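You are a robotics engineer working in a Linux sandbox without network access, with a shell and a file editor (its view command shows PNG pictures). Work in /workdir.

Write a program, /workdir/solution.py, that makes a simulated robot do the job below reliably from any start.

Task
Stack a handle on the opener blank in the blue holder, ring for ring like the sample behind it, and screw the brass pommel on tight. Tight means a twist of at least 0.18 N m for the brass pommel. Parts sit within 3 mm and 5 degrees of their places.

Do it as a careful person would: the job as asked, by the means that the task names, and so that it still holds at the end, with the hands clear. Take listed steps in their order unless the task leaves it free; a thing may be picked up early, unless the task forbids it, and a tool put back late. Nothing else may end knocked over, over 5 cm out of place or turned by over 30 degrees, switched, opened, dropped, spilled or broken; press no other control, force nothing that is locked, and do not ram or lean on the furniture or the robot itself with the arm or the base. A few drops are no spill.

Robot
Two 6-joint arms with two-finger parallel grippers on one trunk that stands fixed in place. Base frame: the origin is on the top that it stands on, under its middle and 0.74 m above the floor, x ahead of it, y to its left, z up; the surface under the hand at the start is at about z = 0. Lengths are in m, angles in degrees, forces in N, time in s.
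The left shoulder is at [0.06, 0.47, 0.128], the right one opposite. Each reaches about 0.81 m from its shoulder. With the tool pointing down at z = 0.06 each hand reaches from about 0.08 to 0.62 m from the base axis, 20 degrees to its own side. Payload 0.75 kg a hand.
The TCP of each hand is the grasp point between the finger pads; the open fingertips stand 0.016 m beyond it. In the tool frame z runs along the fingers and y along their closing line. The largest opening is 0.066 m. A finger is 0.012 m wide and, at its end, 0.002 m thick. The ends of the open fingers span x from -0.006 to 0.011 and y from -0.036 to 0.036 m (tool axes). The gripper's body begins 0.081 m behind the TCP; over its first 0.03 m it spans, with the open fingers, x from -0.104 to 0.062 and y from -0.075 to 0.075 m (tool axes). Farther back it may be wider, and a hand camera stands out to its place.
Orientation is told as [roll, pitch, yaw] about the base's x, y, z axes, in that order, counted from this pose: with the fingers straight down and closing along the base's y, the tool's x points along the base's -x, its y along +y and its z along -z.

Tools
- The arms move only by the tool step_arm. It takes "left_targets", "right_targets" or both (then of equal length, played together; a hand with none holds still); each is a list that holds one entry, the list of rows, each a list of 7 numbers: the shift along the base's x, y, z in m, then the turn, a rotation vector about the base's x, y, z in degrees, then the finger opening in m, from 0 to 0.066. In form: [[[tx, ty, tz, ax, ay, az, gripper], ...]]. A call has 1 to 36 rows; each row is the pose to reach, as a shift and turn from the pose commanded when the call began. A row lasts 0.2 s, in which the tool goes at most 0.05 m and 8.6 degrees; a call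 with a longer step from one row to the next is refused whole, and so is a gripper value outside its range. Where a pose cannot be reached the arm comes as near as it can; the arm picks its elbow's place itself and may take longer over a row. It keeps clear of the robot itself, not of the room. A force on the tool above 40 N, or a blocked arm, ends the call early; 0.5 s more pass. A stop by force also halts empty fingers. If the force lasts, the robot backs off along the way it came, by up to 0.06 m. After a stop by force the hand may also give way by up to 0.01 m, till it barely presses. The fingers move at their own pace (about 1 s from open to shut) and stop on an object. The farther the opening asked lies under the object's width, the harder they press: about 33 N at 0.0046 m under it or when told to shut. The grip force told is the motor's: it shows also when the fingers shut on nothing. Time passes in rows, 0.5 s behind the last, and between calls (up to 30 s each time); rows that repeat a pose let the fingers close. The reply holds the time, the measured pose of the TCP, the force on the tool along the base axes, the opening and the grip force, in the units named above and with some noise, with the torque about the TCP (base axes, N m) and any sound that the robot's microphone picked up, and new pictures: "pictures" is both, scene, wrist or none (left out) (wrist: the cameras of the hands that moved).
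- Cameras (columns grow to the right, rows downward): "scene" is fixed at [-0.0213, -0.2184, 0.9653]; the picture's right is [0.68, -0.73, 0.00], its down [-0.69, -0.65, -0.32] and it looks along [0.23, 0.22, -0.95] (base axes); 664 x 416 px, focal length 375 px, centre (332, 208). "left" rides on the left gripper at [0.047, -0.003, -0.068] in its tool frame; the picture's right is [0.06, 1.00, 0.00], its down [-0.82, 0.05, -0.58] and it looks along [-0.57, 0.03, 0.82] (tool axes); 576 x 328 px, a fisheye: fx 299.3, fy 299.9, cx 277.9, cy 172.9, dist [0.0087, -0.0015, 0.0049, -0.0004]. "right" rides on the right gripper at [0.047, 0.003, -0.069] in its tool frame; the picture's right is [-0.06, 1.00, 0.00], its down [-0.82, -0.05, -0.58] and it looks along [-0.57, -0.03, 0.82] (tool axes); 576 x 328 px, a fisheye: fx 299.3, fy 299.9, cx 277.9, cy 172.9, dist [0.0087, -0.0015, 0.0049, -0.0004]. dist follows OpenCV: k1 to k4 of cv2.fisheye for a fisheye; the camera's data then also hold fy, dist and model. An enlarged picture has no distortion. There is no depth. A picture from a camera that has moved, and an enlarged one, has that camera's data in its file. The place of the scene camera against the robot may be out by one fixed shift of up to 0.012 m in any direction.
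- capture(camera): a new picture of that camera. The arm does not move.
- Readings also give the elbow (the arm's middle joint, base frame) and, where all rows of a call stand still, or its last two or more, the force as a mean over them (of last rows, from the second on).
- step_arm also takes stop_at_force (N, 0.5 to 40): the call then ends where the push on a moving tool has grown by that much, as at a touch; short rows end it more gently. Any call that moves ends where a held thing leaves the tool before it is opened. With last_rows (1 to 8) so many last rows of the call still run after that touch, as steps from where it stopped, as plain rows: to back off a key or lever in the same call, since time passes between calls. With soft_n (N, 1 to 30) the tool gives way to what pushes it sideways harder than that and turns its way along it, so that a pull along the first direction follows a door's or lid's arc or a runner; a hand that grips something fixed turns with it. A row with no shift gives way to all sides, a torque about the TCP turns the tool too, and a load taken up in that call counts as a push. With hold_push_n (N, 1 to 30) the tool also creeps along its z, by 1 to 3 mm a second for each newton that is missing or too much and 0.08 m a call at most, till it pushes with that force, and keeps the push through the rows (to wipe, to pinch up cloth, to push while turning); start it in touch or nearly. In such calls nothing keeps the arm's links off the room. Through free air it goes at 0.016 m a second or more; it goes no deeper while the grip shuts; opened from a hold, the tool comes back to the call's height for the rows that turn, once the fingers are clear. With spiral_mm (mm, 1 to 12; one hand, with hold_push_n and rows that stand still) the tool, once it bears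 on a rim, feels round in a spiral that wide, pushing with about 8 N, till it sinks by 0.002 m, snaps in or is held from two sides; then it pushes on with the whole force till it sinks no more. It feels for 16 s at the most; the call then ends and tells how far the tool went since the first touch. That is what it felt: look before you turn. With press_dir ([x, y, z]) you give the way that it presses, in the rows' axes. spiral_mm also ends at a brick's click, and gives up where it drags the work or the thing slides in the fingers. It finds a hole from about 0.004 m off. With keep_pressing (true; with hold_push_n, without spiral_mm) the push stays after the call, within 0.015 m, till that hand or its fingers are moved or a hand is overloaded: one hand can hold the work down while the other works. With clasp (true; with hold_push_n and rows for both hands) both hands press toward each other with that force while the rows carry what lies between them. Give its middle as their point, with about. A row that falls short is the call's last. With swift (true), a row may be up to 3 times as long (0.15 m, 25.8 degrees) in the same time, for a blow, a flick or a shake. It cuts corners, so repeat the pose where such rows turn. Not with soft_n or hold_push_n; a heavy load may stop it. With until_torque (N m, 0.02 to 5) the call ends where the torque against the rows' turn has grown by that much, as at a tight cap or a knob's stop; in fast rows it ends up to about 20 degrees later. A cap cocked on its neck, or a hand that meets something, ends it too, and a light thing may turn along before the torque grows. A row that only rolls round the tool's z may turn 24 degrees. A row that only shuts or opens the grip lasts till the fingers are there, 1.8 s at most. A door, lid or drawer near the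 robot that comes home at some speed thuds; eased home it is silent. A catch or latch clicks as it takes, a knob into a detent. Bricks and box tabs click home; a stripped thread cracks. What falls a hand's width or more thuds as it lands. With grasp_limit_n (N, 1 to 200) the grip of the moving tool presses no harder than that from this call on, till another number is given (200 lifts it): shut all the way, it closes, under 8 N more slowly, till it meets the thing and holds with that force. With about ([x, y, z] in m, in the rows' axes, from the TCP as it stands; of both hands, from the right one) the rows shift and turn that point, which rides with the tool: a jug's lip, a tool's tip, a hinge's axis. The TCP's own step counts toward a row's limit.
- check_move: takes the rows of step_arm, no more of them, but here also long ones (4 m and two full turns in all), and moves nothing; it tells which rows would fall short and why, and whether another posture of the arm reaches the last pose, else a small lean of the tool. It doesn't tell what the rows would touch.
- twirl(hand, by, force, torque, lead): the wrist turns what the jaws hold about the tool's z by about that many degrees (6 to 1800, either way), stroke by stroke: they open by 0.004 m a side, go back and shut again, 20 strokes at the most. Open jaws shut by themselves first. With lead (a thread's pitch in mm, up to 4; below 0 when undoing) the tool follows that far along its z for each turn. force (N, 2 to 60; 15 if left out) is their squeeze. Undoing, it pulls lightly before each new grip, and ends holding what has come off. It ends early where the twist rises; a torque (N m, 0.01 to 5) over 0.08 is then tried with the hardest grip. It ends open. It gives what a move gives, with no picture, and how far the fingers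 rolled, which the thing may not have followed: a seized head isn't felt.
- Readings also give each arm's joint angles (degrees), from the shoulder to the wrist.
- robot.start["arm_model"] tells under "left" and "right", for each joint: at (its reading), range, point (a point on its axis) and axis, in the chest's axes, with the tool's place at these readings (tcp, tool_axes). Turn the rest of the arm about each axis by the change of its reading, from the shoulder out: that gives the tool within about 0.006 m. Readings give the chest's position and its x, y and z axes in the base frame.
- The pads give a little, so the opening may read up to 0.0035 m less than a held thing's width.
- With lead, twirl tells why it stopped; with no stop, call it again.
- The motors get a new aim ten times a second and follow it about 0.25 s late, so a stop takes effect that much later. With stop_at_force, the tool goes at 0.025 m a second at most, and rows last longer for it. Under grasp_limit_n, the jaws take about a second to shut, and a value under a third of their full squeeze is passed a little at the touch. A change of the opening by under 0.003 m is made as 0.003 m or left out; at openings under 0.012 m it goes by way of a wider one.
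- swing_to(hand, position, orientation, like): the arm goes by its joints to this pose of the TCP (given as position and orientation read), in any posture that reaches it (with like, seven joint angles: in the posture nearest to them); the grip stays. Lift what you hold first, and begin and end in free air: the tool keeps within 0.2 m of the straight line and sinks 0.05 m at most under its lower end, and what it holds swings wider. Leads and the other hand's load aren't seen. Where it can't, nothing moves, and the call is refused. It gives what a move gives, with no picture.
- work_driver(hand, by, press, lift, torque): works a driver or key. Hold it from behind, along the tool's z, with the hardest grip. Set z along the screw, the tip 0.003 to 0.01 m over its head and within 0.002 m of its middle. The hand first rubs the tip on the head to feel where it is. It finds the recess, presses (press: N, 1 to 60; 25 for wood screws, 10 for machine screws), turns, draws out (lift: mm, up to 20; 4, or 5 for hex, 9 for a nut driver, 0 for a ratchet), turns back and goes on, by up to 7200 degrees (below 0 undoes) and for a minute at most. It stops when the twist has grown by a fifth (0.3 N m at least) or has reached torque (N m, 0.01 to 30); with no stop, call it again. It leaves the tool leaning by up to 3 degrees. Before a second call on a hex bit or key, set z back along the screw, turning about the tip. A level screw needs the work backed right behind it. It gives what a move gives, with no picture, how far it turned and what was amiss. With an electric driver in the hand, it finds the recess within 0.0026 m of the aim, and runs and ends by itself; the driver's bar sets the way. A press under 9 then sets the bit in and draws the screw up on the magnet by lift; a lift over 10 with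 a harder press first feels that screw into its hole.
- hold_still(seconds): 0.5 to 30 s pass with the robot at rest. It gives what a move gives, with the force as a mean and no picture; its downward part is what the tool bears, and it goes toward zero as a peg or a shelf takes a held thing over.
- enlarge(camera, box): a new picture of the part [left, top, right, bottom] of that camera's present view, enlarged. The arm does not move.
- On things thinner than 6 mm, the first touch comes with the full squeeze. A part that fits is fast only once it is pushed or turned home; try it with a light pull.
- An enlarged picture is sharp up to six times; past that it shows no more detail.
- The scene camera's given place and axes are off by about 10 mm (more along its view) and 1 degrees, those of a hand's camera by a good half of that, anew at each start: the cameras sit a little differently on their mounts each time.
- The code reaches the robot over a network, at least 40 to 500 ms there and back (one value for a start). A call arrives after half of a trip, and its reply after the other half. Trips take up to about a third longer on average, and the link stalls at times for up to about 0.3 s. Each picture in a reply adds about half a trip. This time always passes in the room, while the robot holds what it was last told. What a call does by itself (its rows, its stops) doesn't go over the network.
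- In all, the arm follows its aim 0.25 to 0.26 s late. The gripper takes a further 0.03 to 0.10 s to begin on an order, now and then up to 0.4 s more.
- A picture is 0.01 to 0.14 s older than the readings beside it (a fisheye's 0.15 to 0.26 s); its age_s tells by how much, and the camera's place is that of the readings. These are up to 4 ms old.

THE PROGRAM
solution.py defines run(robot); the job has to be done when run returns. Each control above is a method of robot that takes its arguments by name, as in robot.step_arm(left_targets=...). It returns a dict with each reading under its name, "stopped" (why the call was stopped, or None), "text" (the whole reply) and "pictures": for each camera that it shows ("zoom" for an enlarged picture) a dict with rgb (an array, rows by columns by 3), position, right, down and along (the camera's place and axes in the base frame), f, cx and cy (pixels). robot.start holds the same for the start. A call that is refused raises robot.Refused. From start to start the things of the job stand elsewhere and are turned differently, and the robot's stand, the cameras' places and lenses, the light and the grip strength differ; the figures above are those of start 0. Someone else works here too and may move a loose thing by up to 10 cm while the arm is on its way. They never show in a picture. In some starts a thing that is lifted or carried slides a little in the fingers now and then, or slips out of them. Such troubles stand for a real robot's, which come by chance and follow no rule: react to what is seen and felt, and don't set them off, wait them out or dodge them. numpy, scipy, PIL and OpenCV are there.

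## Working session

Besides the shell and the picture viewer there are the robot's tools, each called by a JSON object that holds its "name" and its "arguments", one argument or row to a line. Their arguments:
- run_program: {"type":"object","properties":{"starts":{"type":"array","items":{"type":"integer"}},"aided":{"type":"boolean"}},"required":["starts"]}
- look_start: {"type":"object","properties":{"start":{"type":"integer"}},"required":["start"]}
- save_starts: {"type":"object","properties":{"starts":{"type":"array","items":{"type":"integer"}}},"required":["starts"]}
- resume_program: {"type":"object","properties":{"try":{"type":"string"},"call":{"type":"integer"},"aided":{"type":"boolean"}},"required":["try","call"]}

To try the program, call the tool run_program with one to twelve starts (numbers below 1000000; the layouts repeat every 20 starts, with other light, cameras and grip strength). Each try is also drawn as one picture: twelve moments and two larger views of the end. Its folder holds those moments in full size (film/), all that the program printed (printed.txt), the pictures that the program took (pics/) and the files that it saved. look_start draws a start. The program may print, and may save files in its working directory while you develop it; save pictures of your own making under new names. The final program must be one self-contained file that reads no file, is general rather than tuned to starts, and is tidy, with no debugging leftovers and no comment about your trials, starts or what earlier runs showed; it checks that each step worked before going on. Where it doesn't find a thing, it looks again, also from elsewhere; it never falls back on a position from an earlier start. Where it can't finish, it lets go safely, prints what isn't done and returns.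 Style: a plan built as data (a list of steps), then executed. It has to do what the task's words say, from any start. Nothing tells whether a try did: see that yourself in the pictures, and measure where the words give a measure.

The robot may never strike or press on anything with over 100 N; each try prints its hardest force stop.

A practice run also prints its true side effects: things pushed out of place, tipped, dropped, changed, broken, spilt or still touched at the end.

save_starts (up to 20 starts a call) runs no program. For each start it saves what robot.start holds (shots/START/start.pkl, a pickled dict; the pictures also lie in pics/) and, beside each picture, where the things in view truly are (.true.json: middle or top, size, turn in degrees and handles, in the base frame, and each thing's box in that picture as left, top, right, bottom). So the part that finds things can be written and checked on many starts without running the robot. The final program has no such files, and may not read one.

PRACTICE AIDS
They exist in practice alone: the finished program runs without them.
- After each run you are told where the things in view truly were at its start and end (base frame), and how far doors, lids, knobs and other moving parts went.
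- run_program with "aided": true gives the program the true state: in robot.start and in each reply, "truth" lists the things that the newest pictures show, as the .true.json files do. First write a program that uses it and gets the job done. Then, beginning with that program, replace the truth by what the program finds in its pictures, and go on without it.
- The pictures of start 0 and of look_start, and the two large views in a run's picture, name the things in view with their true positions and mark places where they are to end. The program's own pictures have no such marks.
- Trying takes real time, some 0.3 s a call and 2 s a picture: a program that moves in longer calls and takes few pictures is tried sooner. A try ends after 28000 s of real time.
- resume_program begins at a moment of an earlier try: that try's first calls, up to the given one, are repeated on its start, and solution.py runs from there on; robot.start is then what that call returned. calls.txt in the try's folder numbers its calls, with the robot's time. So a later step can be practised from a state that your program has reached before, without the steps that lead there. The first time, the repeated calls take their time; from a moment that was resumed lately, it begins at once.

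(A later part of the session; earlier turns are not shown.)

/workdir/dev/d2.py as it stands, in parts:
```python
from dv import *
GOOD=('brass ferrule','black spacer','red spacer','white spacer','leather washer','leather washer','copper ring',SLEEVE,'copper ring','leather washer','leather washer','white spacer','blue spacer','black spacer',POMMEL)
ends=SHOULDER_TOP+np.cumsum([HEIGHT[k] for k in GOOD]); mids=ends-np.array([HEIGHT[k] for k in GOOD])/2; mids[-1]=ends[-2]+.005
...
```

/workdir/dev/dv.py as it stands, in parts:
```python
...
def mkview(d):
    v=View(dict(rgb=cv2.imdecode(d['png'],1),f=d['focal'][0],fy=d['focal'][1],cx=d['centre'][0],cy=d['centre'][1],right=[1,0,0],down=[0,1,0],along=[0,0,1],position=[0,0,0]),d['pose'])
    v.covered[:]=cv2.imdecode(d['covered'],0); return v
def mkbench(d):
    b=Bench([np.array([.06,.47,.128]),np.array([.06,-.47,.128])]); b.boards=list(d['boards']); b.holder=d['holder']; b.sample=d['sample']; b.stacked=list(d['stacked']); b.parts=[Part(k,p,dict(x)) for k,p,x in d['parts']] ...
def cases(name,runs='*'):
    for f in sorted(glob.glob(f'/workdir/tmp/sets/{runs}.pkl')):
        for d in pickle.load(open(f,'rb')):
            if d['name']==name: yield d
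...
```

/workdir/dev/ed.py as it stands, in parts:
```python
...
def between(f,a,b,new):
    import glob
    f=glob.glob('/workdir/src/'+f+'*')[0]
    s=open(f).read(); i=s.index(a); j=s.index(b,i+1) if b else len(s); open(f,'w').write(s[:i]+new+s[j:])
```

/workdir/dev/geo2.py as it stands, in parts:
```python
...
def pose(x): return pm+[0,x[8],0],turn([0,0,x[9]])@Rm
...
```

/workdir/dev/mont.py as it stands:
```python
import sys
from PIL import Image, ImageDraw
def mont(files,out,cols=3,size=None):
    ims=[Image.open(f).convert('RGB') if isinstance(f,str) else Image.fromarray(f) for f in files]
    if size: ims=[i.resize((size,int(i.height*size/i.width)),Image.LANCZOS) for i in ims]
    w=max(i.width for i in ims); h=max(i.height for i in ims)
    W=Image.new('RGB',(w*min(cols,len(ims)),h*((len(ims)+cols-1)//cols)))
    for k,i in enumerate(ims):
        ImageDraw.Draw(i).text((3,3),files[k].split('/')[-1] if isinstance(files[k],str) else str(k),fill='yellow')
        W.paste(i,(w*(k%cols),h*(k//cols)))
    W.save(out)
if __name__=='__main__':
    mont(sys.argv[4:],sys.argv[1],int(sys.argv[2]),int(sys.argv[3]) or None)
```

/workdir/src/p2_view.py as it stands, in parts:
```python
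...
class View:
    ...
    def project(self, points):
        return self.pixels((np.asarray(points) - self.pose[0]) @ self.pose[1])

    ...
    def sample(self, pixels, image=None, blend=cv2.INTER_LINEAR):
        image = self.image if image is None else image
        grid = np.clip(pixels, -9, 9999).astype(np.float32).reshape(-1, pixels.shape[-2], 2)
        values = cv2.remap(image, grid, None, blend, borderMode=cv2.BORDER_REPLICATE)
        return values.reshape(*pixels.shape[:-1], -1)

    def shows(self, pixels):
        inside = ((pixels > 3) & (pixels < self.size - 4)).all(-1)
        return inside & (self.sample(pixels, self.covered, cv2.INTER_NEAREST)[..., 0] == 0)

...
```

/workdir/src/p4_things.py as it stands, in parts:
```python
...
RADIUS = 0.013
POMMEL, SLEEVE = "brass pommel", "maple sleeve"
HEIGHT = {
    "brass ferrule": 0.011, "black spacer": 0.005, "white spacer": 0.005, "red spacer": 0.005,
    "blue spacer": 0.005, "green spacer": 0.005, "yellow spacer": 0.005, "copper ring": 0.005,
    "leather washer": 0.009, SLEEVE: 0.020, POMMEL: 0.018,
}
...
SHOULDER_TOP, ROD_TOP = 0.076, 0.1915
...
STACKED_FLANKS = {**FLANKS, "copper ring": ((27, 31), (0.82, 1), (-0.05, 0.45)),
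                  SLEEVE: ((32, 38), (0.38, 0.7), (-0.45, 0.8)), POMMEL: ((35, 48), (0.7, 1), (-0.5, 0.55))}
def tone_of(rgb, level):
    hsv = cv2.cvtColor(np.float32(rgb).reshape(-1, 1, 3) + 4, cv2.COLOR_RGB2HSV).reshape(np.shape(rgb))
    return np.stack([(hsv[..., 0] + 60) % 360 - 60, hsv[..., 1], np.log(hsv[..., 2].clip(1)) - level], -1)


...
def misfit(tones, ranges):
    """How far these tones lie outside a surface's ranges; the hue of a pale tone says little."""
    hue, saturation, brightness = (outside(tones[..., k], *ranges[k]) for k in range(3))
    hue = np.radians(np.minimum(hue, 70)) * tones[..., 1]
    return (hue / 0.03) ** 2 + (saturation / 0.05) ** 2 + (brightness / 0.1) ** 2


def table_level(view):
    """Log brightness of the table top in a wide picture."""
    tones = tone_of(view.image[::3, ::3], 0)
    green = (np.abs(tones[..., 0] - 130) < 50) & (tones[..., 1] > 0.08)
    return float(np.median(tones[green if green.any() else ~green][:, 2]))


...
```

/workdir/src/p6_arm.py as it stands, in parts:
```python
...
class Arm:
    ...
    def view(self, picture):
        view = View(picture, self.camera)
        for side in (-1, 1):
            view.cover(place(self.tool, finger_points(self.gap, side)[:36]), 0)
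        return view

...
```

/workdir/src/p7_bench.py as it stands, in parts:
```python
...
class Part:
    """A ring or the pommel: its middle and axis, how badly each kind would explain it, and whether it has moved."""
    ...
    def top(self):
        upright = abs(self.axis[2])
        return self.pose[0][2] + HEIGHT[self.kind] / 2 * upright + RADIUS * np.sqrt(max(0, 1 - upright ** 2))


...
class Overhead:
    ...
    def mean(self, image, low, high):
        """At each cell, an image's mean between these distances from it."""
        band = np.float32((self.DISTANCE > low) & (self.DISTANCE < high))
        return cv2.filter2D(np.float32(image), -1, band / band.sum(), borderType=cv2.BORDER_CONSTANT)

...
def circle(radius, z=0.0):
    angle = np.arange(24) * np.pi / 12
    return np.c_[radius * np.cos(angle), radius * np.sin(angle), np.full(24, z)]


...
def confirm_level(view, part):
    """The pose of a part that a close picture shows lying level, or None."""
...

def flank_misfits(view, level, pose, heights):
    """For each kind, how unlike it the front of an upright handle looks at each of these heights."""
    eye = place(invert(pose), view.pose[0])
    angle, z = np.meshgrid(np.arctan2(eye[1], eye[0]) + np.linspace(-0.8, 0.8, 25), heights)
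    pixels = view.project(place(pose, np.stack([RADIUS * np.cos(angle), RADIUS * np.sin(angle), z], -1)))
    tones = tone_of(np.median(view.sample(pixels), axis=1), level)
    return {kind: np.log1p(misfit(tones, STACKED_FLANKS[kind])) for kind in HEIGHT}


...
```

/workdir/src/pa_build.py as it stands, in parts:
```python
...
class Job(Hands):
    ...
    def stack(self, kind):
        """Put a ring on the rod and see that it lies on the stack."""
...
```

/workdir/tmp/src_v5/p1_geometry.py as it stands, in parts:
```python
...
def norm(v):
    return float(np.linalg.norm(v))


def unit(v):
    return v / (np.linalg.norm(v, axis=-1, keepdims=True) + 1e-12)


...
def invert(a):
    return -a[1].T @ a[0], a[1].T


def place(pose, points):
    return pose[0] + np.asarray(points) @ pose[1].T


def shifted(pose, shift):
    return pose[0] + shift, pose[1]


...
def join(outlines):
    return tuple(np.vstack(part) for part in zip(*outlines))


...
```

View /workdir/tmp/m.png

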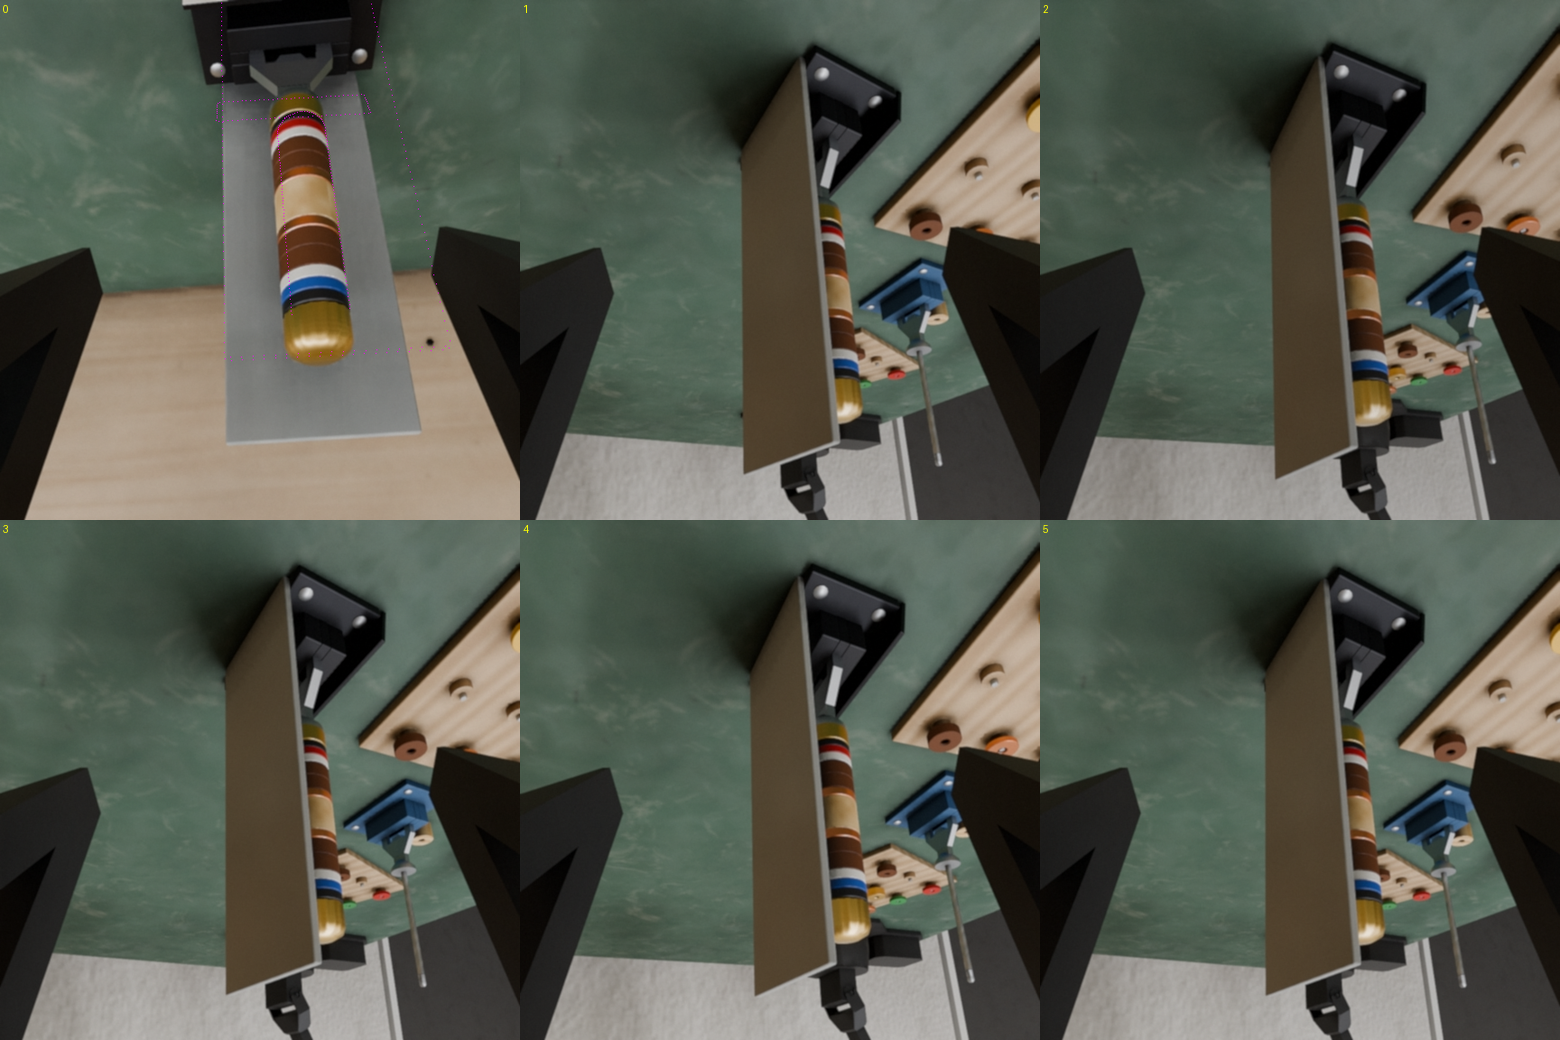

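```bash
cd /workdir/dev; export OMP_NUM_THREADS=1; cp -r ../src ../tmp/src_v6; cat > d4.py <<'E'
from dv import *
import matplotlib; matplotlib.use('Agg')
E
python -c "import matplotlib" 2>&1; cat > d4.py <<'E'
from dv import *
GOOD=('brass ferrule','black spacer','red spacer','white spacer','leather washer','leather washer','copper ring',SLEEVE,'copper ring','leather washer','leather washer','white spacer','blue spacer','black spacer',POMMEL)
ims=[]
for n,d in enumerate(cases('handle')):
    if n%2: continue
    v=mkview(d['view']); pose=d['pose']
    H=SHOULDER_TOP+.0005*(np.arange(260)-6+.5)
    eye=place(invert(pose),v.pose[0]); a,z=np.meshgrid(np.arctan2(eye[1],eye[0])+np.linspace(-.8,.8,25),H)
    S=v.sample(v.project(place(pose,np.stack([RADIUS*np.cos(a),RADIUS*np.sin(a),z],-1))))
    L=np.log(S+15); g=np.median(np.linalg.norm(np.gradient(L,axis=0),axis=2),axis=1)
    im=np.full((780,80,3),255,np.uint8); im[:,:40]=cv2.resize(S.astype(np.uint8),(40,780),interpolation=cv2.INTER_NEAREST)
    for r,x in enumerate(g): im[3*r:3*r+3,40:40+int(min(39,200*x))]=0
    im=im[::-1].copy(); cv2.putText(im,str(n),(2,14),0,.5,(255,0,255),1); ims.append(im)
cv2.imwrite('/workdir/tmp/m.png',np.hstack(ims)[...,::-1])
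E
python d4.py
```

```text
Traceback (most recent call last):
  File "<string>", line 1, in <module>
    import matplotlib
ModuleNotFoundError: No module named 'matplotlib'
```

View /workdir/tmp/m.png

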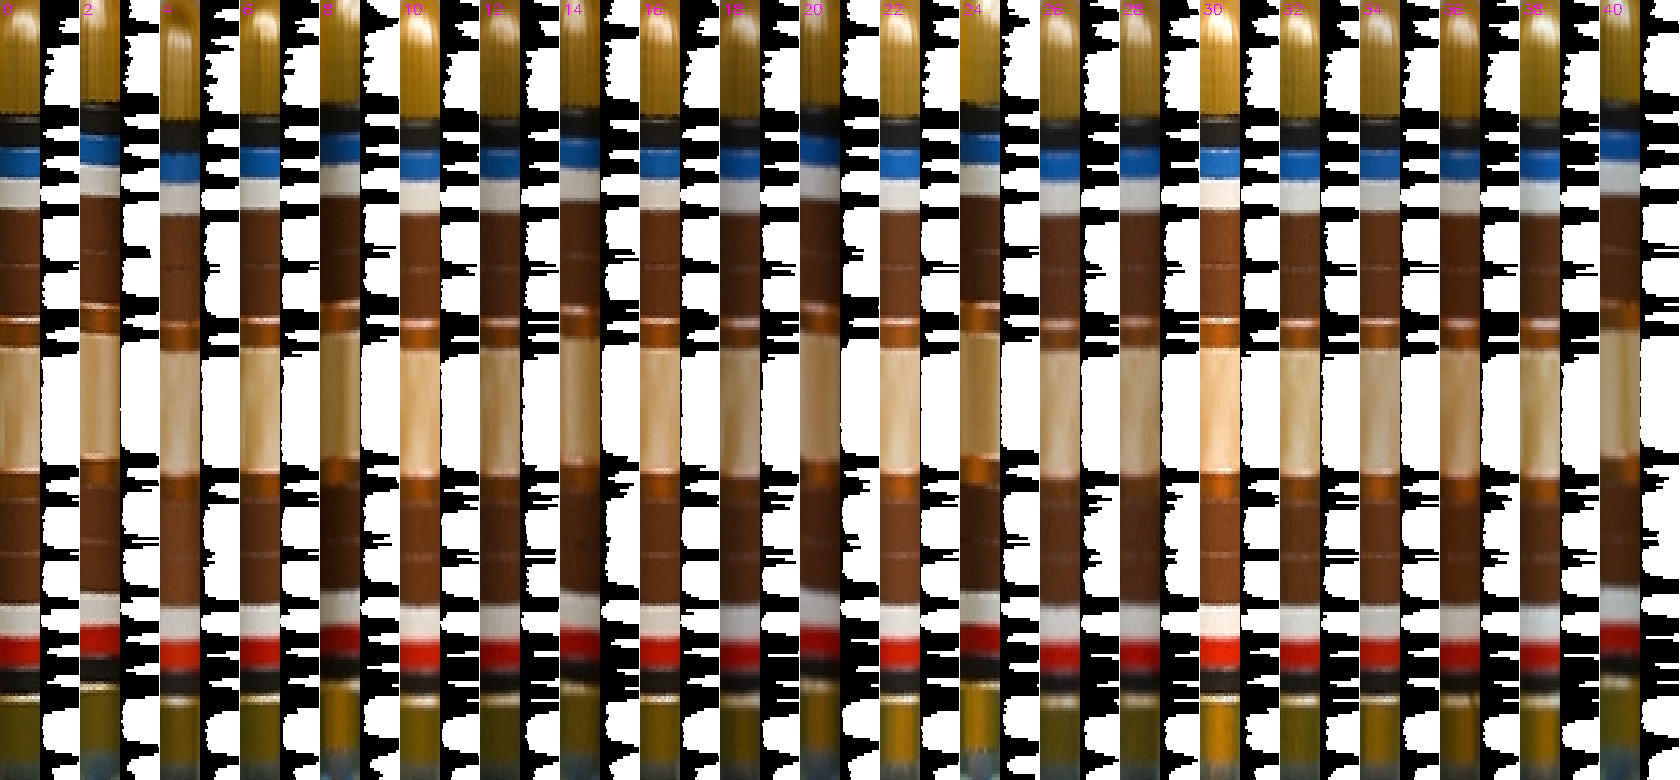

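```bash
cd /workdir/dev; export OMP_NUM_THREADS=1; cat ed.py; cat > e.py <<'E'
from ed import *
s=open('/workdir/src/p7_bench.py').read()
s=s[:s.index('def flank_misfits')]+'''def unrolled(view, pose, heights):
    """The front of an upright handle, laid out flat: a row of colours for each of these heights."""
    eye = place(invert(pose), view.pose[0])
    angle, z = np.meshgrid(np.arctan2(eye[1], eye[0]) + np.linspace(-0.8, 0.8, 25), heights)
    return view.sample(view.project(place(pose, np.stack([RADIUS * np.cos(angle), RADIUS * np.sin(angle), z], -1))))


def readings_of(front, heights, level):
    """The likely ways to read a handle's front: the doubt of each row of kinds from the bottom up."""
    tones, cell = tone_of(np.median(front, axis=1), level), heights[1] - heights[0]
    misfits = {kind: np.log1p(misfit(tones, STACKED_FLANKS[kind])) for kind in HEIGHT}
    change = np.median(np.linalg.norm(np.gradient(np.log(front + 15), axis=0), axis=2), axis=1)
    seamless = 12 * np.clip(1 - cv2.dilate(change, np.ones(3)).ravel() / 0.04, 0, 1)
    begun = [{(): 600 * abs(z - SHOULDER_TOP)} if z < SHOULDER_TOP + 0.005 else {} for z in heights]
    readings = {}
    for row, z in enumerate(heights):
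        for kinds, (kind, height) in product(sorted(begun[row], key=begun[row].get)[:2], HEIGHT.items()):
            rows, read = round(height / cell), (*kinds, kind)
            doubt = begun[row][kinds] + 1 + seamless[row] * bool(kinds)
            if kind == POMMEL and abs(z - ROD_TOP + 0.008) < 0.0055:
                readings[read] = min(readings.get(read, np.inf), doubt + misfits[kind][row + 2:row + 20].sum())
            elif kind != POMMEL and row + rows + 1 < len(heights):
                doubt += rows * misfits[kind][row + 2:row + rows - 2].mean()
                for slip in (-1, 0, 1):
                    ends = begun[row + rows + slip]
                    ends[read] = min(ends.get(read, np.inf), doubt + 2 * abs(slip))
    return readings


def read_handle(view, pose):
    """The kinds of a finished handle's parts from the bottom up, or None where the picture leaves doubt."""
    heights = np.arange(SHOULDER_TOP - 0.004, ROD_TOP + 0.012, 0.0005)
    front, level, doubts = unrolled(view, pose, heights), table_level(view), {}
    for shade in (0, -0.15, 0.15, 0.3):
        for kinds, doubt in readings_of(front, heights, level + shade).items():
            doubts[kinds] = min(doubts.get(kinds, np.inf), doubt)
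    best, second = sorted(doubts, key=doubts.get)[:2]
    return best if doubts[best] < min(200, doubts[second] - 5) else None
'''
open('/workdir/src/p7_bench.py','w').write(s)
E
python e.py; cat > rh.py <<'E'
from dv import *
import difflib
GOOD=('brass ferrule','black spacer','red spacer','white spacer','leather washer','leather washer','copper ring',SLEEVE,'copper ring','leather washer','leather washer','white spacer','blue spacer','black spacer',POMMEL)
rng=np.random.default_rng(1)
def perturb(v):
    w=copy(v); im=v.image/255; im=im*np.exp(rng.normal(0,.035,3)+rng.normal(0,.1)); g=im.mean(2,keepdims=True); im=g+(im-g)*rng.uniform(.85,1.15)
    im=np.clip(im,0,1)**rng.uniform(.9,1.1); w.image=cv2.GaussianBlur(np.float32(im*255),(0,0),rng.uniform(.3,2)); return w
def doubts(v,pose):
    heights = np.arange(SHOULDER_TOP - 0.004, ROD_TOP + 0.012, 0.0005)
    front, level, D = unrolled(v, pose, heights), table_level(v), {}
    for shade in (0, -0.15, 0.15, 0.3):
        for kinds, doubt in readings_of(front, heights, level + shade).items(): D[kinds] = min(D.get(kinds, np.inf), doubt)
    return D
def diff(k): return [(','.join(x[:3] for x in GOOD[a:b])+'>'+','.join(x[:3] for x in k[c:d])) for t,a,b,c,d in difflib.SequenceMatcher(None,GOOD,k).get_opcodes() if t!='equal']
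if __name__=='__main__':
  for d in cases('handle'):
    v=mkview(d['view']); out=[]
    for k in range(6):
        D=doubts(perturb(v) if k else v,d['pose']); g=D.pop(GOOD,999); w=min(D,key=D.get); out.append((D[w]-g,g,w))
    worst=min(out)
    print(d['run'][9:],d['i'],' '.join('%3.0f/%3.0f'%(g,m) for m,g,w in out),diff(out[0][2]),diff(worst[2]))
E
time python rh.py
```

```text
def sub(f,a,b,n=1):
    f='/workdir/src/'+f if '/' not in f else f
    import glob
    f=glob.glob(f+'*')[0]
    s=open(f).read(); assert s.count(a)>=1,(f,a); assert n is None or s.count(a)==n,(f,a,s.count(a)); open(f,'w').write(s.replace(a,b))
def between(f,a,b,new):
    import glob
    f=glob.glob('/workdir/src/'+f+'*')[0]
    s=open(f).read(); i=s.index(a); j=s.index(b,i+1) if b else len(s); open(f,'w').write(s[:i]+new+s[j:])
20 20  18/ 20  59/ 14  42/ 11  79/  5  52/ 19  44/ 11 ['>yel'] ['>whi', 'cop>']
20 22  17/ 22  28/ 13  40/ 11  74/ 11  65/ 10  25/ 19 ['>bla'] ['>bla']
20 328  17/ 21  90/  7  66/ 17  20/ 19  39/ 20  47/ 18 ['>bla'] ['>bla']
24 19  23/ 26  33/ 25  34/ 26  49/ 26  66/ 20  19/ 21 ['>yel'] ['lea>cop']
24 21  28/ 22 162/ -5  24/ 24 168/ 11  25/ 23  53/ 25 ['>whi', 'cop>'] ['map>whi,whi,whi,whi']
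24 348  21/  6  17/  4  35/  5  19/  9  37/ 12  51/ 13 ['>yel'] ['>yel']
27 19  18/ 17  95/ -2  53/ 15  40/ 14  20/ 15 152/  7 ['>bla'] ['>whi', 'cop>']
27 21  20/ 21 999/-829  50/ 13 999/-886  51/ 16  92/  5 ['>bla'] ['>whi', 'cop>']
27 356  21/ 21  40/ 14  33/ 18  23/ 23  21/ 16  51/ 19 ['>bla'] ['>bla']
34 19  28/ 21  33/ 19  65/ 17  52/ 16  81/ 14  54/ 17 ['>bla'] ['>whi', 'cop>']
34 21  26/ 23  27/ 23  64/ 19  58/ 18  36/ 20  58/ 15 ['>bla'] ['>whi', 'cop>']
34 374  18/ 13  18/  8  31/ 10  19/ 12 999/-456 166/ -9 ['>bla'] ['bra>yel,yel', 'lea,lea>cop,cop,cop']
22 21  30/ 19  59/ 18  70/ 12  96/ 16  32/ 15  80/ 12 ['>bla'] ['>bla']
22 23  32/ 17  44/ 14  33/ 14  38/ 17 999/-876  40/ 19 ['>bla'] ['bra>bla', 'cop>bla,whi', 'cop>']
22 345  24/  8  73/  7  76/ 10 124/  3  57/  8  38/  7 ['>bla'] ['>bla']
25 19  20/ 16 999/-890  33/ 15  19/ 16  49/ 17  82/ -3 ['>bla'] ['>whi', 'cop>']
25 21  20/ 17  29/ 16  26/ 15  69/ 14  43/ 14  33/ 15 ['>bla'] ['>bla']
25 361  20/ 20  30/ 22  31/ 21  24/ 20  55/ 23  21/ 18 ['>bla'] ['>bla']
26 19  49/ 24  42/ 20 152/  8  88/ 11  87/  3 104/  0 ['>whi', 'cop>'] ['>whi', 'cop>']
26 21  52/ 22  60/ 21 167/ 10 102/ -2 999/-859 999/-850 ['cop>', '>whi'] ['>whi', 'cop>whi', 'cop>']
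26 373  37/ 11  70/  5  42/  5  30/  9  38/  7  34/ 10 ['>bla'] ['>bla']
28 19  27/ 19  51/ 16  49/ 19  33/ 18  47/ 13 999/-880 ['>bla'] ['>whi', 'cop>']
28 21  55/  4 999/-865 999/-909 999/-882 999/-928  25/ 18 ['map>whi,whi,whi,whi'] ['map>whi,whi,whi,whi']
28 23  22/ 17  50/ 18 106/ -1  42/ 14  40/ 17  33/ 13 ['>bla'] ['cop>', '>whi']
28 355  19/ 26  19/ 23  30/ 23  41/ 11  19/ 22  24/ 21 ['>bla'] ['>bla']
29 20  80/ 11 166/ -1 152/-38 103/  4 999/-815 112/ -0 ['cop>', '>whi'] ['bra>bla', 'cop>', '>whi']
29 22  94/ -1 999/-864 999/-732  74/ 13 999/-824  78/ 14 ['cop>', '>whi'] ['bra>bla', 'cop,map>bla,whi,whi,whi,whi']
29 24  68/ 18 999/-881 999/-882 120/  9 999/-841 999/-871 ['>bla', 'cop>'] ['bra>bla', '>bla,bla', 'lea,cop>whi', 'cop>']
29 26  71/  8 999/-821 128/  1 999/-882 999/-875 100/  4 ['cop>', '>whi'] ['bra>bla', 'cop>', '>whi']
31 30  21/ 22 999/-922  79/ 25 128/  3  36/ 15  34/ 23 ['>yel'] ['>whi', 'cop>']
31 32  16/ 26  40/ 21 114/-14  25/ 17 103/ -1  40/ 16 ['>bla'] ['map>whi,whi,whi,whi']
32 19  37/ 22  84/ 13 114/  6  71/ 18  57/ 17  99/ -7 ['>bla'] ['>whi', 'cop>']
32 21  34/ 23  88/  3  54/ 16  99/ -3 999/-883 109/  3 ['cop>', '>whi'] ['cop>', '>whi']
33 21  40/ 17 999/-897 999/-887  92/ -1  43/ 15 999/-851 ['>bla'] ['map>whi,whi,whi,whi']
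33 23  52/  5  65/ -3 999/-911 999/-920  72/  2  57/ 15 ['map>whi,whi,whi,whi'] ['map>whi,whi,whi,whi']
35 18 999/-905 999/-898 999/-906 999/-908 999/-881 999/-869 ['bra>', '>whi', '>whi', '>whi'] ['bra>', '>whi', '>whi', '>whi']
50 21  32/ 20  73/ 20  62/ 18  36/ 21  33/ 18  62/  9 ['>bla'] ['>whi', 'cop>']
50 23  32/ 21  49/ 15  45/ 20  54/ 19  46/ 22  37/ 23 ['>bla'] ['>bla']
51 30  46/ 15  85/ -6  59/ 20 134/ -3  46/ 21 121/ -4 ['>whi', 'cop>'] ['>whi', 'cop>']
51 32  45/ 18 999/-900  77/ -9  38/ 22 999/-902  50/ 17 ['>whi', 'cop>'] ['map>whi,whi,whi,whi']
51 364  39/ 20 119/  3  52/ 12 999/-724  72/  4  54/ 20 ['>bla'] ['lea,lea,cop>', 'cop,lea,lea>map,yel,map']
real	0m44.619s
user	0m43.578s
sys	0m0.578s
```

```bash
cd /workdir/dev; export OMP_NUM_THREADS=1; cat > d5.py <<'E'
from rh import *
ends=SHOULDER_TOP+np.cumsum([HEIGHT[k] for k in GOOD]); hs=np.array([HEIGHT[k] for k in GOOD]); mids=ends-hs/2; mids[-1]=ends[-2]+.005
T={}
for d in cases('handle'):
    if d['run'].endswith('35'): continue
    v=mkview(d['view']); built=d['i']>100
    for j,(k,m) in enumerate(zip(GOOD,mids+.0023*built)):
        f=unrolled(v,d['pose'],m+np.linspace(-.001,.001,5)); T.setdefault((k,built),[]).append(tone_of(np.median(np.median(f,axis=1),axis=0),table_level(v)))
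for k in sorted(T):
    t=np.array(T[k]); print(k,np.median(t,0).round(2),'sd',t.std(0).round(2),t.min(0).round(2),t.max(0).round(2))
E
python d5.py
```

```text
('black spacer', False) [31.5   0.2  -1.16] sd [18.79  0.09  0.12] [-7.99  0.01 -1.42] [116.72   0.39  -0.72]
('black spacer', True) [32.39  0.27 -1.4 ] sd [32.27  0.14  0.25] [ 1.31  0.03 -1.76] [160.42   0.65  -0.7 ]
('blue spacer', False) [210.43   0.89   0.4 ] sd [0.71 0.03 0.07] [209.02   0.8    0.26] [212.31   0.92   0.55]
('blue spacer', True) [210.48   0.89  -0.07] sd [1.23 0.06 0.22] [208.81   0.72  -0.23] [213.06   0.91   0.35]
('brass ferrule', False) [45.58  0.88 -0.07] sd [2.83 0.05 0.13] [39.88  0.77 -0.31] [51.13  0.94  0.17]
('brass ferrule', True) [45.62  0.88 -0.08] sd [2.58 0.04 0.1 ] [42.    0.83 -0.29] [49.41  0.95  0.04]
('brass pommel', False) [40.95  0.84  0.28] sd [1.18 0.04 0.09] [39.52  0.77  0.18] [43.91  0.91  0.6 ]
('brass pommel', True) [40.48  0.86  0.15] sd [1.3  0.03 0.1 ] [39.06  0.79  0.07] [43.43  0.92  0.4 ]
('copper ring', False) [27.52  0.85  0.13] sd [1.48 0.06 0.09] [24.01  0.67 -0.04] [30.67  0.91  0.34]
('copper ring', True) [29.51  0.87 -0.  ] sd [1.79 0.03 0.12] [25.25  0.84 -0.22] [31.48  0.94  0.21]
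('leather washer', False) [23.65  0.74 -0.11] sd [0.9  0.03 0.11] [20.56  0.68 -0.39] [25.69  0.81  0.32]
('leather washer', True) [24.25  0.76 -0.34] sd [1.01 0.03 0.21] [22.31  0.72 -0.77] [26.58  0.83 -0.15]
('maple sleeve', False) [34.47  0.44  0.66] sd [1.34 0.06 0.09] [32.22  0.33  0.51] [37.63  0.54  0.85]
('maple sleeve', True) [35.    0.58  0.5 ] sd [1.77 0.08 0.15] [32.74  0.4   0.16] [38.46  0.65  0.63]
('red spacer', False) [5.9  0.96 0.52] sd [1.95 0.02 0.1 ] [2.66 0.9  0.33] [10.29  0.97  0.84]
('red spacer', True) [5.41 0.95 0.29] sd [1.05 0.06 0.2 ] [ 3.6   0.78 -0.1 ] [6.65 0.97 0.45]
('white spacer', False) [35.62  0.06  0.71] sd [38.77  0.03  0.08] [-13.67   0.02   0.56] [185.82   0.13   0.91]
('white spacer', True) [39.92  0.1   0.52] sd [67.14  0.05  0.14] [16.32  0.03  0.24] [271.49   0.19   0.71]
```

```bash
cd /workdir/dev; export OMP_NUM_THREADS=1; cat > e.py <<'E'
from ed import *
between('p4','# High above the table','\n\ndef tone_of','''# The usual tones of the flanks in a finished handle, where the metals mirror the table's green.
STACKED_TONES = {
    "brass ferrule": (45, 0.88, -0.07), "black spacer": (31, 0.2, -1.2), "white spacer": (36, 0.07, 0.66),
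    "red spacer": (6, 0.96, 0.47), "blue spacer": (210, 0.89, 0.3), "green spacer": (112, 0.7, 0.15),
    "yellow spacer": (41, 0.8, 0.7), "copper ring": (28, 0.84, 0.1), "leather washer": (24, 0.74, -0.17),
    SLEEVE: (34.5, 0.47, 0.62), POMMEL: (41, 0.85, 0.25),
}
''')
between('p7','def readings_of',None,'''def unlikeness(tones, usual):
    """How unlike a usual tone these are, given how much light and cameras differ."""
    hue, saturation, brightness = (tones - usual).T
    hue = 2 * np.sin(np.radians(hue) / 2) * np.sqrt(tones[:, 1] * usual[1])
    return np.log1p((hue / 0.07) ** 2 + (saturation / 0.15) ** 2 + (brightness / 0.3) ** 2)


def readings_of(view, pose):
    """The likely ways to read a finished handle by its colours and seams, each with its doubt."""
    cell = 0.0005
    heights = np.arange(SHOULDER_TOP - 0.004, ROD_TOP + 0.012, cell)
    front = unrolled(view, pose, heights)
    tones = tone_of(np.median(front, axis=1), table_level(view))
    change = np.median(np.linalg.norm(np.gradient(np.log(front + 15), axis=0), axis=2), axis=1)
    seamless = 15 * np.clip(1.25 - cv2.dilate(change, np.ones(3)).ravel() / 0.06, 0, 1)
    broken = np.clip(change / 0.05 - 1, 0, 2)
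    unlike = {kind: unlikeness(tones, usual) for kind, usual in STACKED_TONES.items()}
    begun = [{(): 600 * abs(z - SHOULDER_TOP)} if z < SHOULDER_TOP + 0.005 else {} for z in heights]
    readings = {}
    for row, z in enumerate(heights):
        for kinds, (kind, height) in product(sorted(begun[row], key=begun[row].get)[:2], HEIGHT.items()):
            rows, read = round(height / cell), (*kinds, kind)
            doubt = begun[row][kinds] + seamless[row] * bool(kinds)
            if kind == POMMEL and abs(z - ROD_TOP + 0.008) < 0.0055:
                doubt += 20 * unlike[kind][row + 3:row + 20].mean() + broken[row + 4:row + 16].sum()
                readings[read] = min(readings.get(read, np.inf), doubt)
            elif kind != POMMEL and row + rows + 1 < len(heights):
                doubt += rows * unlike[kind][row + 2:row + rows - 3].mean() + broken[row + 4:row + rows - 4].sum()
                for slip in (-1, 0, 1):
                    ends = begun[row + rows + slip]
                    ends[read] = min(ends.get(read, np.inf), doubt + 3 * abs(slip))
    return readings


def read_handle(view, pose):
    """The kinds of a finished handle's parts from the bottom up, or None where the picture leaves doubt."""
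    doubts = readings_of(view, pose)
    best, second = sorted(doubts, key=doubts.get)[:2]
    return best if doubts[best] < min(350, doubts[second] - 4) else None
''')
E
python e.py; python - <<'E'
s=open('rh.py').read()
a=s.index('def doubts'); b=s.index('def diff')
open('rh.py','w').write(s[:a]+'doubts=readings_of\n'+s[b:])
E
time python rh.py
```

```text
20 20  36/ 21 105/ 15  81/ 17 133/ 13 101/ 16 113/ 17 ['cop>yel'] ['cop>yel']
20 22  50/ 23 118/ 17 121/ 12 145/ 13 120/ 16  96/ 21 ['cop>yel'] ['bla>cop']
20 328  39/ 23 152/ 14 152/ 17  49/ 25  58/ 24 111/ 21 ['cop>yel'] ['bla>cop']
24 19 157/ 12 178/ 12 180/  7 173/ 10 229/ -4 174/ 11 ['lea>cop,cop'] ['lea,lea>cop,cop,cop']
24 21 206/ 10 999/-701 217/ 12 999/-634 218/ 10 282/  1 ['lea>cop,cop'] ['lea,lea>cop,cop,cop']
24 348 115/ 20 112/ 20 195/  2  97/ 14 182/  1 151/  1 ['cop>yel'] ['bla>cop']
27 19  52/ 21 160/ 16 125/ 16  78/ 20 105/ 21 184/ 13 ['cop>yel'] ['cop>yel']
27 21  62/ 22 298/  8 102/ 21 213/  9 145/ 21 117/ 21 ['cop>yel'] ['bra>yel']
27 356 237/ 19 301/  8 315/  8 241/ 16 232/ 13 315/ 13 ['cop>yel'] ['bla>cop']
34 19  67/ 20 128/ 12 105/ 10 153/  7 147/ 13 130/ 16 ['cop>yel'] ['bla>cop']
34 21  79/ 16  93/ 17 185/ 10 158/  8 120/ 13 135/ 12 ['bla>cop'] ['bla>cop']
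34 374 203/ 19 279/ 15 305/ 10 207/ 15 999/-482 377/ 12 ['bla>cop'] ['bra,bla>yel,yel,cop', 'cop>yel', 'cop>yel', 'bla>']
22 21  60/ 24 104/ 21 160/  9 145/ 16  73/ 22 162/  8 ['cop>yel'] ['bla>cop']
22 23  66/ 21 108/ 17 116/ 15 100/ 14 231/  4  82/ 22 ['bla>cop'] ['bra>yel']
22 345  65/ 20 167/ 10 140/ 10 254/  2 148/  5  98/ 17 ['bla>cop'] ['bla>cop']
25 19  51/ 22 215/ 10 129/ 15  51/ 20  97/ 22 137/ 15 ['cop>yel'] ['cop>yel']
25 21  67/ 22  88/ 16 100/ 14 252/ -0 121/  8 120/ 18 ['cop>yel'] ['bra,bla>yel,cop']
25 361 273/ 17 225/ 16 312/ 15 274/ 18 329/ 15 252/ 18 ['cop>yel'] ['red>cop']
26 19  79/ 24 121/ 17 278/  2 178/  9 172/ 11 174/ 12 ['cop>yel'] ['bla>cop']
26 21  97/ 22 133/ 12 253/ 11 167/ 11 276/  4 212/  9 ['bla>cop'] ['bla>whi']
26 373  82/ 21 147/ 18 131/ 14  75/ 18 100/ 17  85/ 20 ['bla>cop'] ['bla>cop']
28 19  51/ 22 161/  7  92/ 23  85/ 21 147/ 10 210/ 13 ['cop>yel'] ['bra>yel']
28 21  93/ 23 259/  2 184/ 13 250/ 10 154/ 16  82/ 23 ['cop>yel'] ['bra>yel']
28 23  49/ 25 108/ 21 194/ 18 102/ 18  90/ 23  74/ 24 ['cop>yel'] ['bla>cop']
28 355 272/ 17 237/ 19 246/ 17 295/ 19 298/ 18 285/ 18 ['red>cop'] ['red>cop']
29 20 121/ 13 276/  6 190/  4 146/  9 999/-732 165/  5 ['bra>yel'] ['bra>yel']
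29 22 137/ 12 218/  0 418/-28 118/ 16 999/-694 168/ 16 ['bra>yel'] ['bra,bla>yel,whi', '>whi', 'cop>']
29 24 145/ 12 999/-709 999/-696 194/ 13 256/ -1 999/-665 ['bra>yel'] ['bra>yel']
29 26 115/ 21 275/  5 255/  6 198/  7 209/  7 160/ 15 ['cop>yel'] ['bra>yel']
31 30  74/ 15 170/ 15 999/-788 999/-743 121/  8 999/-843 ['bra>yel'] ['bra>yel']
31 32  97/ 10 122/ 19 999/-759 148/  5 196/ 11 168/  1 ['bra>yel,yel'] ['bra>yel']
32 19  77/ 23 168/ 10 197/  5 162/  7 100/ 24 183/  7 ['cop>yel'] ['bra>yel']
32 21  81/ 21 148/ 15 105/ 21 140/ 18 189/ 10 169/ 16 ['cop>yel'] ['bra>yel']
33 21  54/ 24 133/ 19 178/ 14 133/ 20 124/ 21 247/ 14 ['cop>yel'] ['cop>yel']
33 23  75/ 23 136/ 16 230/  7 127/ 21 145/ 21 146/  8 ['cop>yel'] ['bra>yel']
35 18 999/-808 999/-815 999/-765 999/-791 999/-732 999/-714 ['bra,bla>', '>whi', '>whi', '>cop'] ['bra,bla>', '>whi', '>whi', '>cop']
50 21 132/ 11 999/-800 196/  1 183/  3 188/  4 130/ 12 ['bla>cop'] ['bra,bla>yel,cop']
50 23 124/ 11 194/ -2 114/  7  99/ 12 146/  1  83/ 14 ['bra>yel'] ['bla>cop']
51 30 115/ 20 177/ 12 175/ 11 999/-762 139/  7 216/  2 ['bra>yel'] ['bra,bla>yel,whi']
51 32 117/ 15 169/ 17 172/ 14 135/  0 194/ 14 136/  3 ['bra>yel'] ['bra>yel']
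51 364 139/ 21 223/  7 132/ 13 365/  8 135/ 16 152/ 18 ['bla>whi'] ['bla>cop']
real	0m12.535s
user	0m11.840s
sys	0m0.605s
```

```bash
cd /workdir/dev; export OMP_NUM_THREADS=1; cat > d6.py <<'E'
from rh import *
ends=SHOULDER_TOP+np.cumsum([HEIGHT[k] for k in GOOD]); hs=np.array([HEIGHT[k] for k in GOOD]); mids=ends-hs/2; mids[-1]=ends[-2]+.005
def table_colour(view):
    pixels = view.image[::3, ::3]; tones = tone_of(pixels, 0)
    green = (np.abs(tones[..., 0] - 130) < 60) & (tones[..., 1] > 0.08)
    return np.median(pixels[green], axis=0)
X=[];TB=[]
for d in cases('handle'):
    if d['run'].endswith('35'): continue
    v=mkview(d['view']); built=d['i']>100; TB.append(table_colour(v))
    X.append([np.median(np.median(unrolled(v,d['pose'],m+np.linspace(-.001,.001,5)),axis=1),axis=0) for m in mids+.0023*built])
X=np.array(X);TB=np.array(TB); print('table',np.median(TB/TB[:,1:2],0))
for name,G in (('level',100/TB[:,1:2]*np.ones(3)),('cast',np.array([90,100,80])/TB)):
    F=np.log(X*G[:,None]+15); R=F-np.median(F,0); B=R.mean(2); C=R-B[...,None]
    print(name,'bright sd',B.std(0).round(2),'\n after shade',(B-B.mean(1,keepdims=True)).std(0).round(2),'\n chroma',np.sqrt((C**2).sum(2).mean(0)).round(2))
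for k in HEIGHT:
    j=[i for i,g in enumerate(GOOD) if g==k]
    if j: print(k,(np.exp(np.median(F[:,j].reshape(-1,3),0))-15).round())
E
python d6.py; python - <<'E'
from dv import *
# flank colours of the parts on the table, for green and yellow against red, blue and white
T={}
for d in cases('inspect'):
    if d['out'] is None: continue
    v=mkview(d['view']); b=mkbench(d['bench'])
    for p in b.parts:
        if 'spacer' not in p.kind: continue
        uv=v.project(p.pose[0]+d['drift'])
        if not v.shows(uv[None]+np.array([[-70,-70],[70,70],[0,0]])).all() : continue
        q=confirm_level(v,Part(p.kind,shifted(p.pose,d['drift'])))
        if q is None: continue
        eye=place(invert(q),v.pose[0]); wall=circle(RADIUS); wall=wall[wall[:,:2]@unit(eye[:2])>.7*RADIUS]
        if abs(unit(eye)[2])>.88: continue
        T.setdefault(p.kind,[]).append(np.median(v.sample(v.project(place(q,wall))),axis=0)*100/np.exp(d['level']))
for k,t in T.items(): print(k,len(t),np.median(t,0).round(),np.percentile(t,80,axis=0).round())
E
```

```text
table [0.8215 1.     0.7923]
level bright sd [0.05 0.13 0.15 0.14 0.17 0.17 0.1  0.17 0.11 0.15 0.14 0.12 0.14 0.11 0.11] 
 after shade [0.09 0.04 0.08 0.06 0.06 0.06 0.07 0.07 0.06 0.04 0.05 0.07 0.06 0.04 0.07] 
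 chroma [0.17 0.09 0.21 0.04 0.07 0.07 0.18 0.1  0.17 0.07 0.08 0.04 0.18 0.07 0.14]
cast bright sd [0.06 0.14 0.16 0.14 0.17 0.18 0.11 0.18 0.11 0.15 0.15 0.13 0.15 0.11 0.12] 
 after shade [0.09 0.04 0.08 0.06 0.06 0.06 0.08 0.07 0.06 0.04 0.05 0.07 0.06 0.04 0.07] 
 chroma [0.16 0.08 0.21 0.04 0.05 0.05 0.15 0.1  0.14 0.05 0.05 0.04 0.17 0.04 0.13]
brass ferrule [101.  71.   8.]
black spacer [30. 25. 22.]
white spacer [219. 197. 190.]
red spacer [183.  20.   3.]
blue spacer [ 13.  80. 147.]
copper ring [124.  60.  13.]
leather washer [96. 46. 19.]
maple sleeve [206. 154. 104.]
brass pommel [141.  96.  18.]
black spacer 57 [22. 16.  9.] [25. 19. 12.]
red spacer 23 [72. 13.  1.] [83. 15.  1.]
white spacer 50 [144. 138. 127.] [162. 152. 142.]
blue spacer 21 [17. 30. 51.] [21. 35. 62.]
green spacer 7 [27. 45. 13.] [28. 52. 15.]
yellow spacer 4 [150. 110.   0.] [168. 119.   0.]
```

```bash
cd /workdir/dev; export OMP_NUM_THREADS=1; cat > e.py <<'E'
from ed import *
between('p4','# The usual tones of the flanks','\n\ndef tone_of','''# The usual colours of the table and of the flanks in a finished handle, where the metals mirror the table.
TABLE_COLOUR = np.array([82, 100, 79])
STACKED_COLOURS = {
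    "brass ferrule": (92, 71, 8), "black spacer": (27, 25, 22), "white spacer": (200, 197, 188),
    "red spacer": (167, 20, 3), "blue spacer": (12, 80, 145), "green spacer": (45, 120, 42),
    "yellow spacer": (220, 160, 12), "copper ring": (113, 60, 13), "leather washer": (87, 46, 19),
    SLEEVE: (188, 154, 103), POMMEL: (129, 96, 18),
}
''')
between('p4','def table_level','\n\ndef part_outline','''def table_pixels(view):
    """Colours from a wide picture that belong to the table top."""
    colours = view.image[::3, ::3]
    tones = tone_of(colours, 0)
    green = (np.abs(tones[..., 0] - 130) < 50) & (tones[..., 1] > 0.08)
    return colours[green if green.any() else ~green]


def table_level(view):
    """Log brightness of the table top in a wide picture."""
    return float(np.median(tone_of(table_pixels(view), 0)[:, 2]))
''')
between('p7','def unlikeness',None,'''def unlikeness(colours, usual):
    """How unlike a usual colour each of these is."""
    ratio = np.log((colours + 25) / np.add(usual, 25))
    return np.log1p((ratio.mean(1) / 0.15) ** 2 + (ratio.std(1) / 0.07) ** 2)


def readings_of(front, heights):
    """The likely ways to read a handle's front by its colours and seams: doubts, and kinds from the bottom up."""
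    unlike = {kind: unlikeness(np.median(front, axis=1), usual) for kind, usual in STACKED_COLOURS.items()}
    change = np.median(np.linalg.norm(np.gradient(np.log(front + 15), axis=0), axis=2), axis=1)
    seamless = 15 * np.clip(1.25 - cv2.dilate(change, np.ones(3)).ravel() / 0.06, 0, 1)
    broken = np.clip(change / 0.05 - 1, 0, 2)
    begun = [{(): 600 * abs(z - SHOULDER_TOP)} if z < SHOULDER_TOP + 0.005 else {} for z in heights]
    for row, z in enumerate(heights):
        for kinds, (kind, height) in product(sorted(begun[row], key=begun[row].get)[:2], HEIGHT.items()):
            rows, read = round(height / (heights[1] - heights[0])), (*kinds, kind)
            doubt = begun[row][kinds] + seamless[row] * bool(kinds)
            if kind == POMMEL and abs(z - ROD_TOP + 0.008) < 0.0055:
                yield doubt + 20 * unlike[kind][row + 3:row + 20].mean() + broken[row + 4:row + 16].sum(), read
            elif kind != POMMEL and row + rows + 1 < len(heights):
                doubt += rows * unlike[kind][row + 2:row + rows - 3].mean() + broken[row + 4:row + rows - 4].sum()
                for slip in (-1, 0, 1):
                    ends = begun[row + rows + slip]
                    ends[read] = min(ends.get(read, np.inf), doubt + 3 * abs(slip))


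def read_handle(view, pose):
    """The kinds of a finished handle's parts from the bottom up, or None where the picture leaves doubt."""
    heights = np.arange(SHOULDER_TOP - 0.004, ROD_TOP + 0.012, 0.0005)
    front = unrolled(view, pose, heights) * TABLE_COLOUR / np.median(table_pixels(view), axis=0).clip(1)
    readings = sorted(reading for light in (0.7, 0.85, 1, 1.2, 1.45, 1.75) for reading in readings_of(light * front, heights))
    doubt, kinds = readings[0]
    rival = next(other for other, read in readings if read != kinds)
    return kinds if doubt < min(250, rival - 4) else None
''')
E
python e.py; python - <<'E'
s=open('rh.py').read()
s=s.replace('doubts=readings_of\n','''def doubts(view,pose):
    heights = np.arange(SHOULDER_TOP - 0.004, ROD_TOP + 0.012, 0.0005)
    front = unrolled(view, pose, heights) * TABLE_COLOUR / np.median(table_pixels(view), axis=0).clip(1)
    readings = sorted(reading for light in (0.7, 0.85, 1, 1.2, 1.45, 1.75) for reading in readings_of(light * front, heights))
    return {k:d for d,k in readings[::-1]}
''')
open('rh.py','w').write(s)
E
time python rh.py
```

```text
20 20  48/ 29 158/  8 113/ 17 196/  4 103/ 22 163/ 20 ['cop>yel'] ['bra>lea']
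20 22  68/ 30 132/ 20 153/ 15 999/-702 355/-99 151/ 21 ['cop>yel'] ['bra>cop', 'red>cop']
20 328  90/ 23 999/-730 169/ 15  94/ 18 151/  3 119/ 27 ['bra>lea'] ['bra>lea', 'red>cop']
24 19 173/ 17 343/-83 210/  9 179/ 14 239/ -6 190/ 10 ['red>cop'] ['bra>cop', 'red>cop']
24 21 184/ 15 241/  5 194/  9 246/ -1 174/ 12 267/  1 ['bra>cop'] ['bra>cop']
24 348 195/ 22 238/ 16 324/  9 195/ 15 307/  9 257/  1 ['cop>yel'] ['red>cop']
27 19  80/ 27 249/  2 137/ 17 130/ 18 214/ 17 107/ 19 ['>bla'] ['red>cop']
27 21  46/ 30 272/-12 155/ 12 999/-668  85/ 24 168/ 11 ['cop>red'] ['bra>cop', 'red>cop']
27 356 349/-48 999/-568 999/-543 293/  6 386/-28 456/-12 ['bra>yel,yel'] ['bra>yel,yel']
34 19 114/ 22 233/  7 999/-761 237/  1 180/  2 152/  9 ['red>cop'] ['bra>cop', 'red>cop']
34 21 129/ 22 159/ 17 241/  8 188/  8 204/  7 185/  5 ['bra>cop'] ['red>cop']
34 374 269/  8 296/ 15 309/ -1 238/ 14 999/-519 350/  7 ['cop>yel'] ['bra>yel,yel']
22 21  95/ 27 104/ 18 186/ 10 113/ 26 144/ 24 214/ -2 ['bra>cop,cop'] ['bra>cop']
22 23  95/ 23 147/  3 159/ 13 150/ 14 999/-686 133/  6 ['bra>cop'] ['bra>cop', 'red>cop']
22 345 110/ 26 206/  6 209/  4 191/ 16 198/  6 147/ 21 ['red>cop'] ['red>cop']
25 19  62/ 26 252/ -2 233/ 14  53/ 28  71/ 24 999/-720 ['cop>yel'] ['bra>cop', 'red>cop']
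25 21  76/ 27 108/ 21 135/ 22 222/ 10 182/  7  90/ 27 ['cop>yel'] ['red>cop']
25 361 232/ 17 210/ 12 385/ 11 330/  9 262/  7 279/ 16 ['cop>yel'] ['red>cop']
26 19  97/ 26 241/  8 277/  3 200/  6 212/  3 184/  7 ['bra>cop'] ['bra>cop']
26 21 106/ 17 150/  5 137/ 10 230/ -5 999/-709 345/-94 ['bra>cop'] ['bra>cop', 'red>cop']
26 373 141/ 24 160/ 16 314/  9 173/ 20 215/ 14 185/ 24 ['red>cop'] ['bra>cop,cop']
28 19  79/ 30 202/  3  87/ 23 109/ 15 212/ -0 999/-652 ['cop>yel'] ['bra>cop', 'red>cop']
28 21 132/ 23 999/-663 232/  6 276/  1 145/ 11 104/ 25 ['red>cop'] ['bra>cop', 'red>cop']
28 23  96/ 30 191/ 20 237/  9 157/ 18 203/ 18 144/ 23 ['red>cop'] ['bra>cop']
28 355 270/-39 266/-27 270/ 10 411/-38 331/-33 316/-22 ['bra>yel,yel'] ['bra>yel,yel']
29 20 142/  2 279/ -2 999/-767 260/-77 139/  5 999/-753 ['bra>cop'] ['bra>cop']
29 22 170/ -3 190/ -6 320/-68 333/-152 999/-613 151/ -2 ['bra>cop'] ['bra>cop', 'red>cop,whi', 'cop>']
29 24 145/ 11 999/-722 999/-702 215/ -3 191/ -2 999/-737 ['bra>cop'] ['bra>cop']
29 26 139/  7 999/-695 231/-15 999/-766 999/-689 178/ -1 ['bra>lea'] ['bra>cop']
31 30 120/ 21 216/  2 189/  3 198/ -1 188/  2 184/  8 ['red>cop'] ['bra>cop']
31 32 137/ 19 285/ -3 258/ -2 184/ 12 274/ -4 211/ 11 ['red>cop'] ['red>cop']
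32 19  65/ 24 162/  9 161/  8 192/  7 125/ 11 215/  1 ['bra>cop'] ['bra>cop']
32 21  70/ 27 179/  4 101/ 20 251/ -1 999/-710 129/ 17 ['bra>cop'] ['bra>cop', 'red>cop']
33 21  68/ 28 244/  2 240/ -1 222/  4 181/ 16 128/ 19 ['red>cop'] ['red>cop']
33 23 103/ 26 152/  7 152/ 18 189/  8 153/  5 180/  6 ['red>cop'] ['bra>cop']
35 18 999/-789 999/-774 999/-758 999/-764 999/-766 999/-697 ['bra>', '>whi', '>whi', '>cop'] ['bra>', '>whi', '>whi', '>cop']
50 21 114/ 21 124/ 13 185/  6 159/ 10 267/  1 205/  2 ['bra>cop'] ['bra>cop']
50 23 147/ 19 265/ -2 166/  9 207/  3 202/  2 137/ 12 ['bra>cop'] ['bra>cop']
51 30 112/  3 278/-78 279/ -6 999/-692 142/ -0 215/  2 ['bra>cop'] ['bra>cop', 'red>cop']
51 32 126/ -1 187/  6 136/  4 191/ -2 165/ -2 201/-23 ['bra>cop'] ['bra>cop']
51 364 120/ 25 229/  3 197/ 13 169/ 16 132/ 19 136/ 19 ['red>cop'] ['red>cop']
real	0m55.767s
user	0m55.219s
sys	0m0.536s
```

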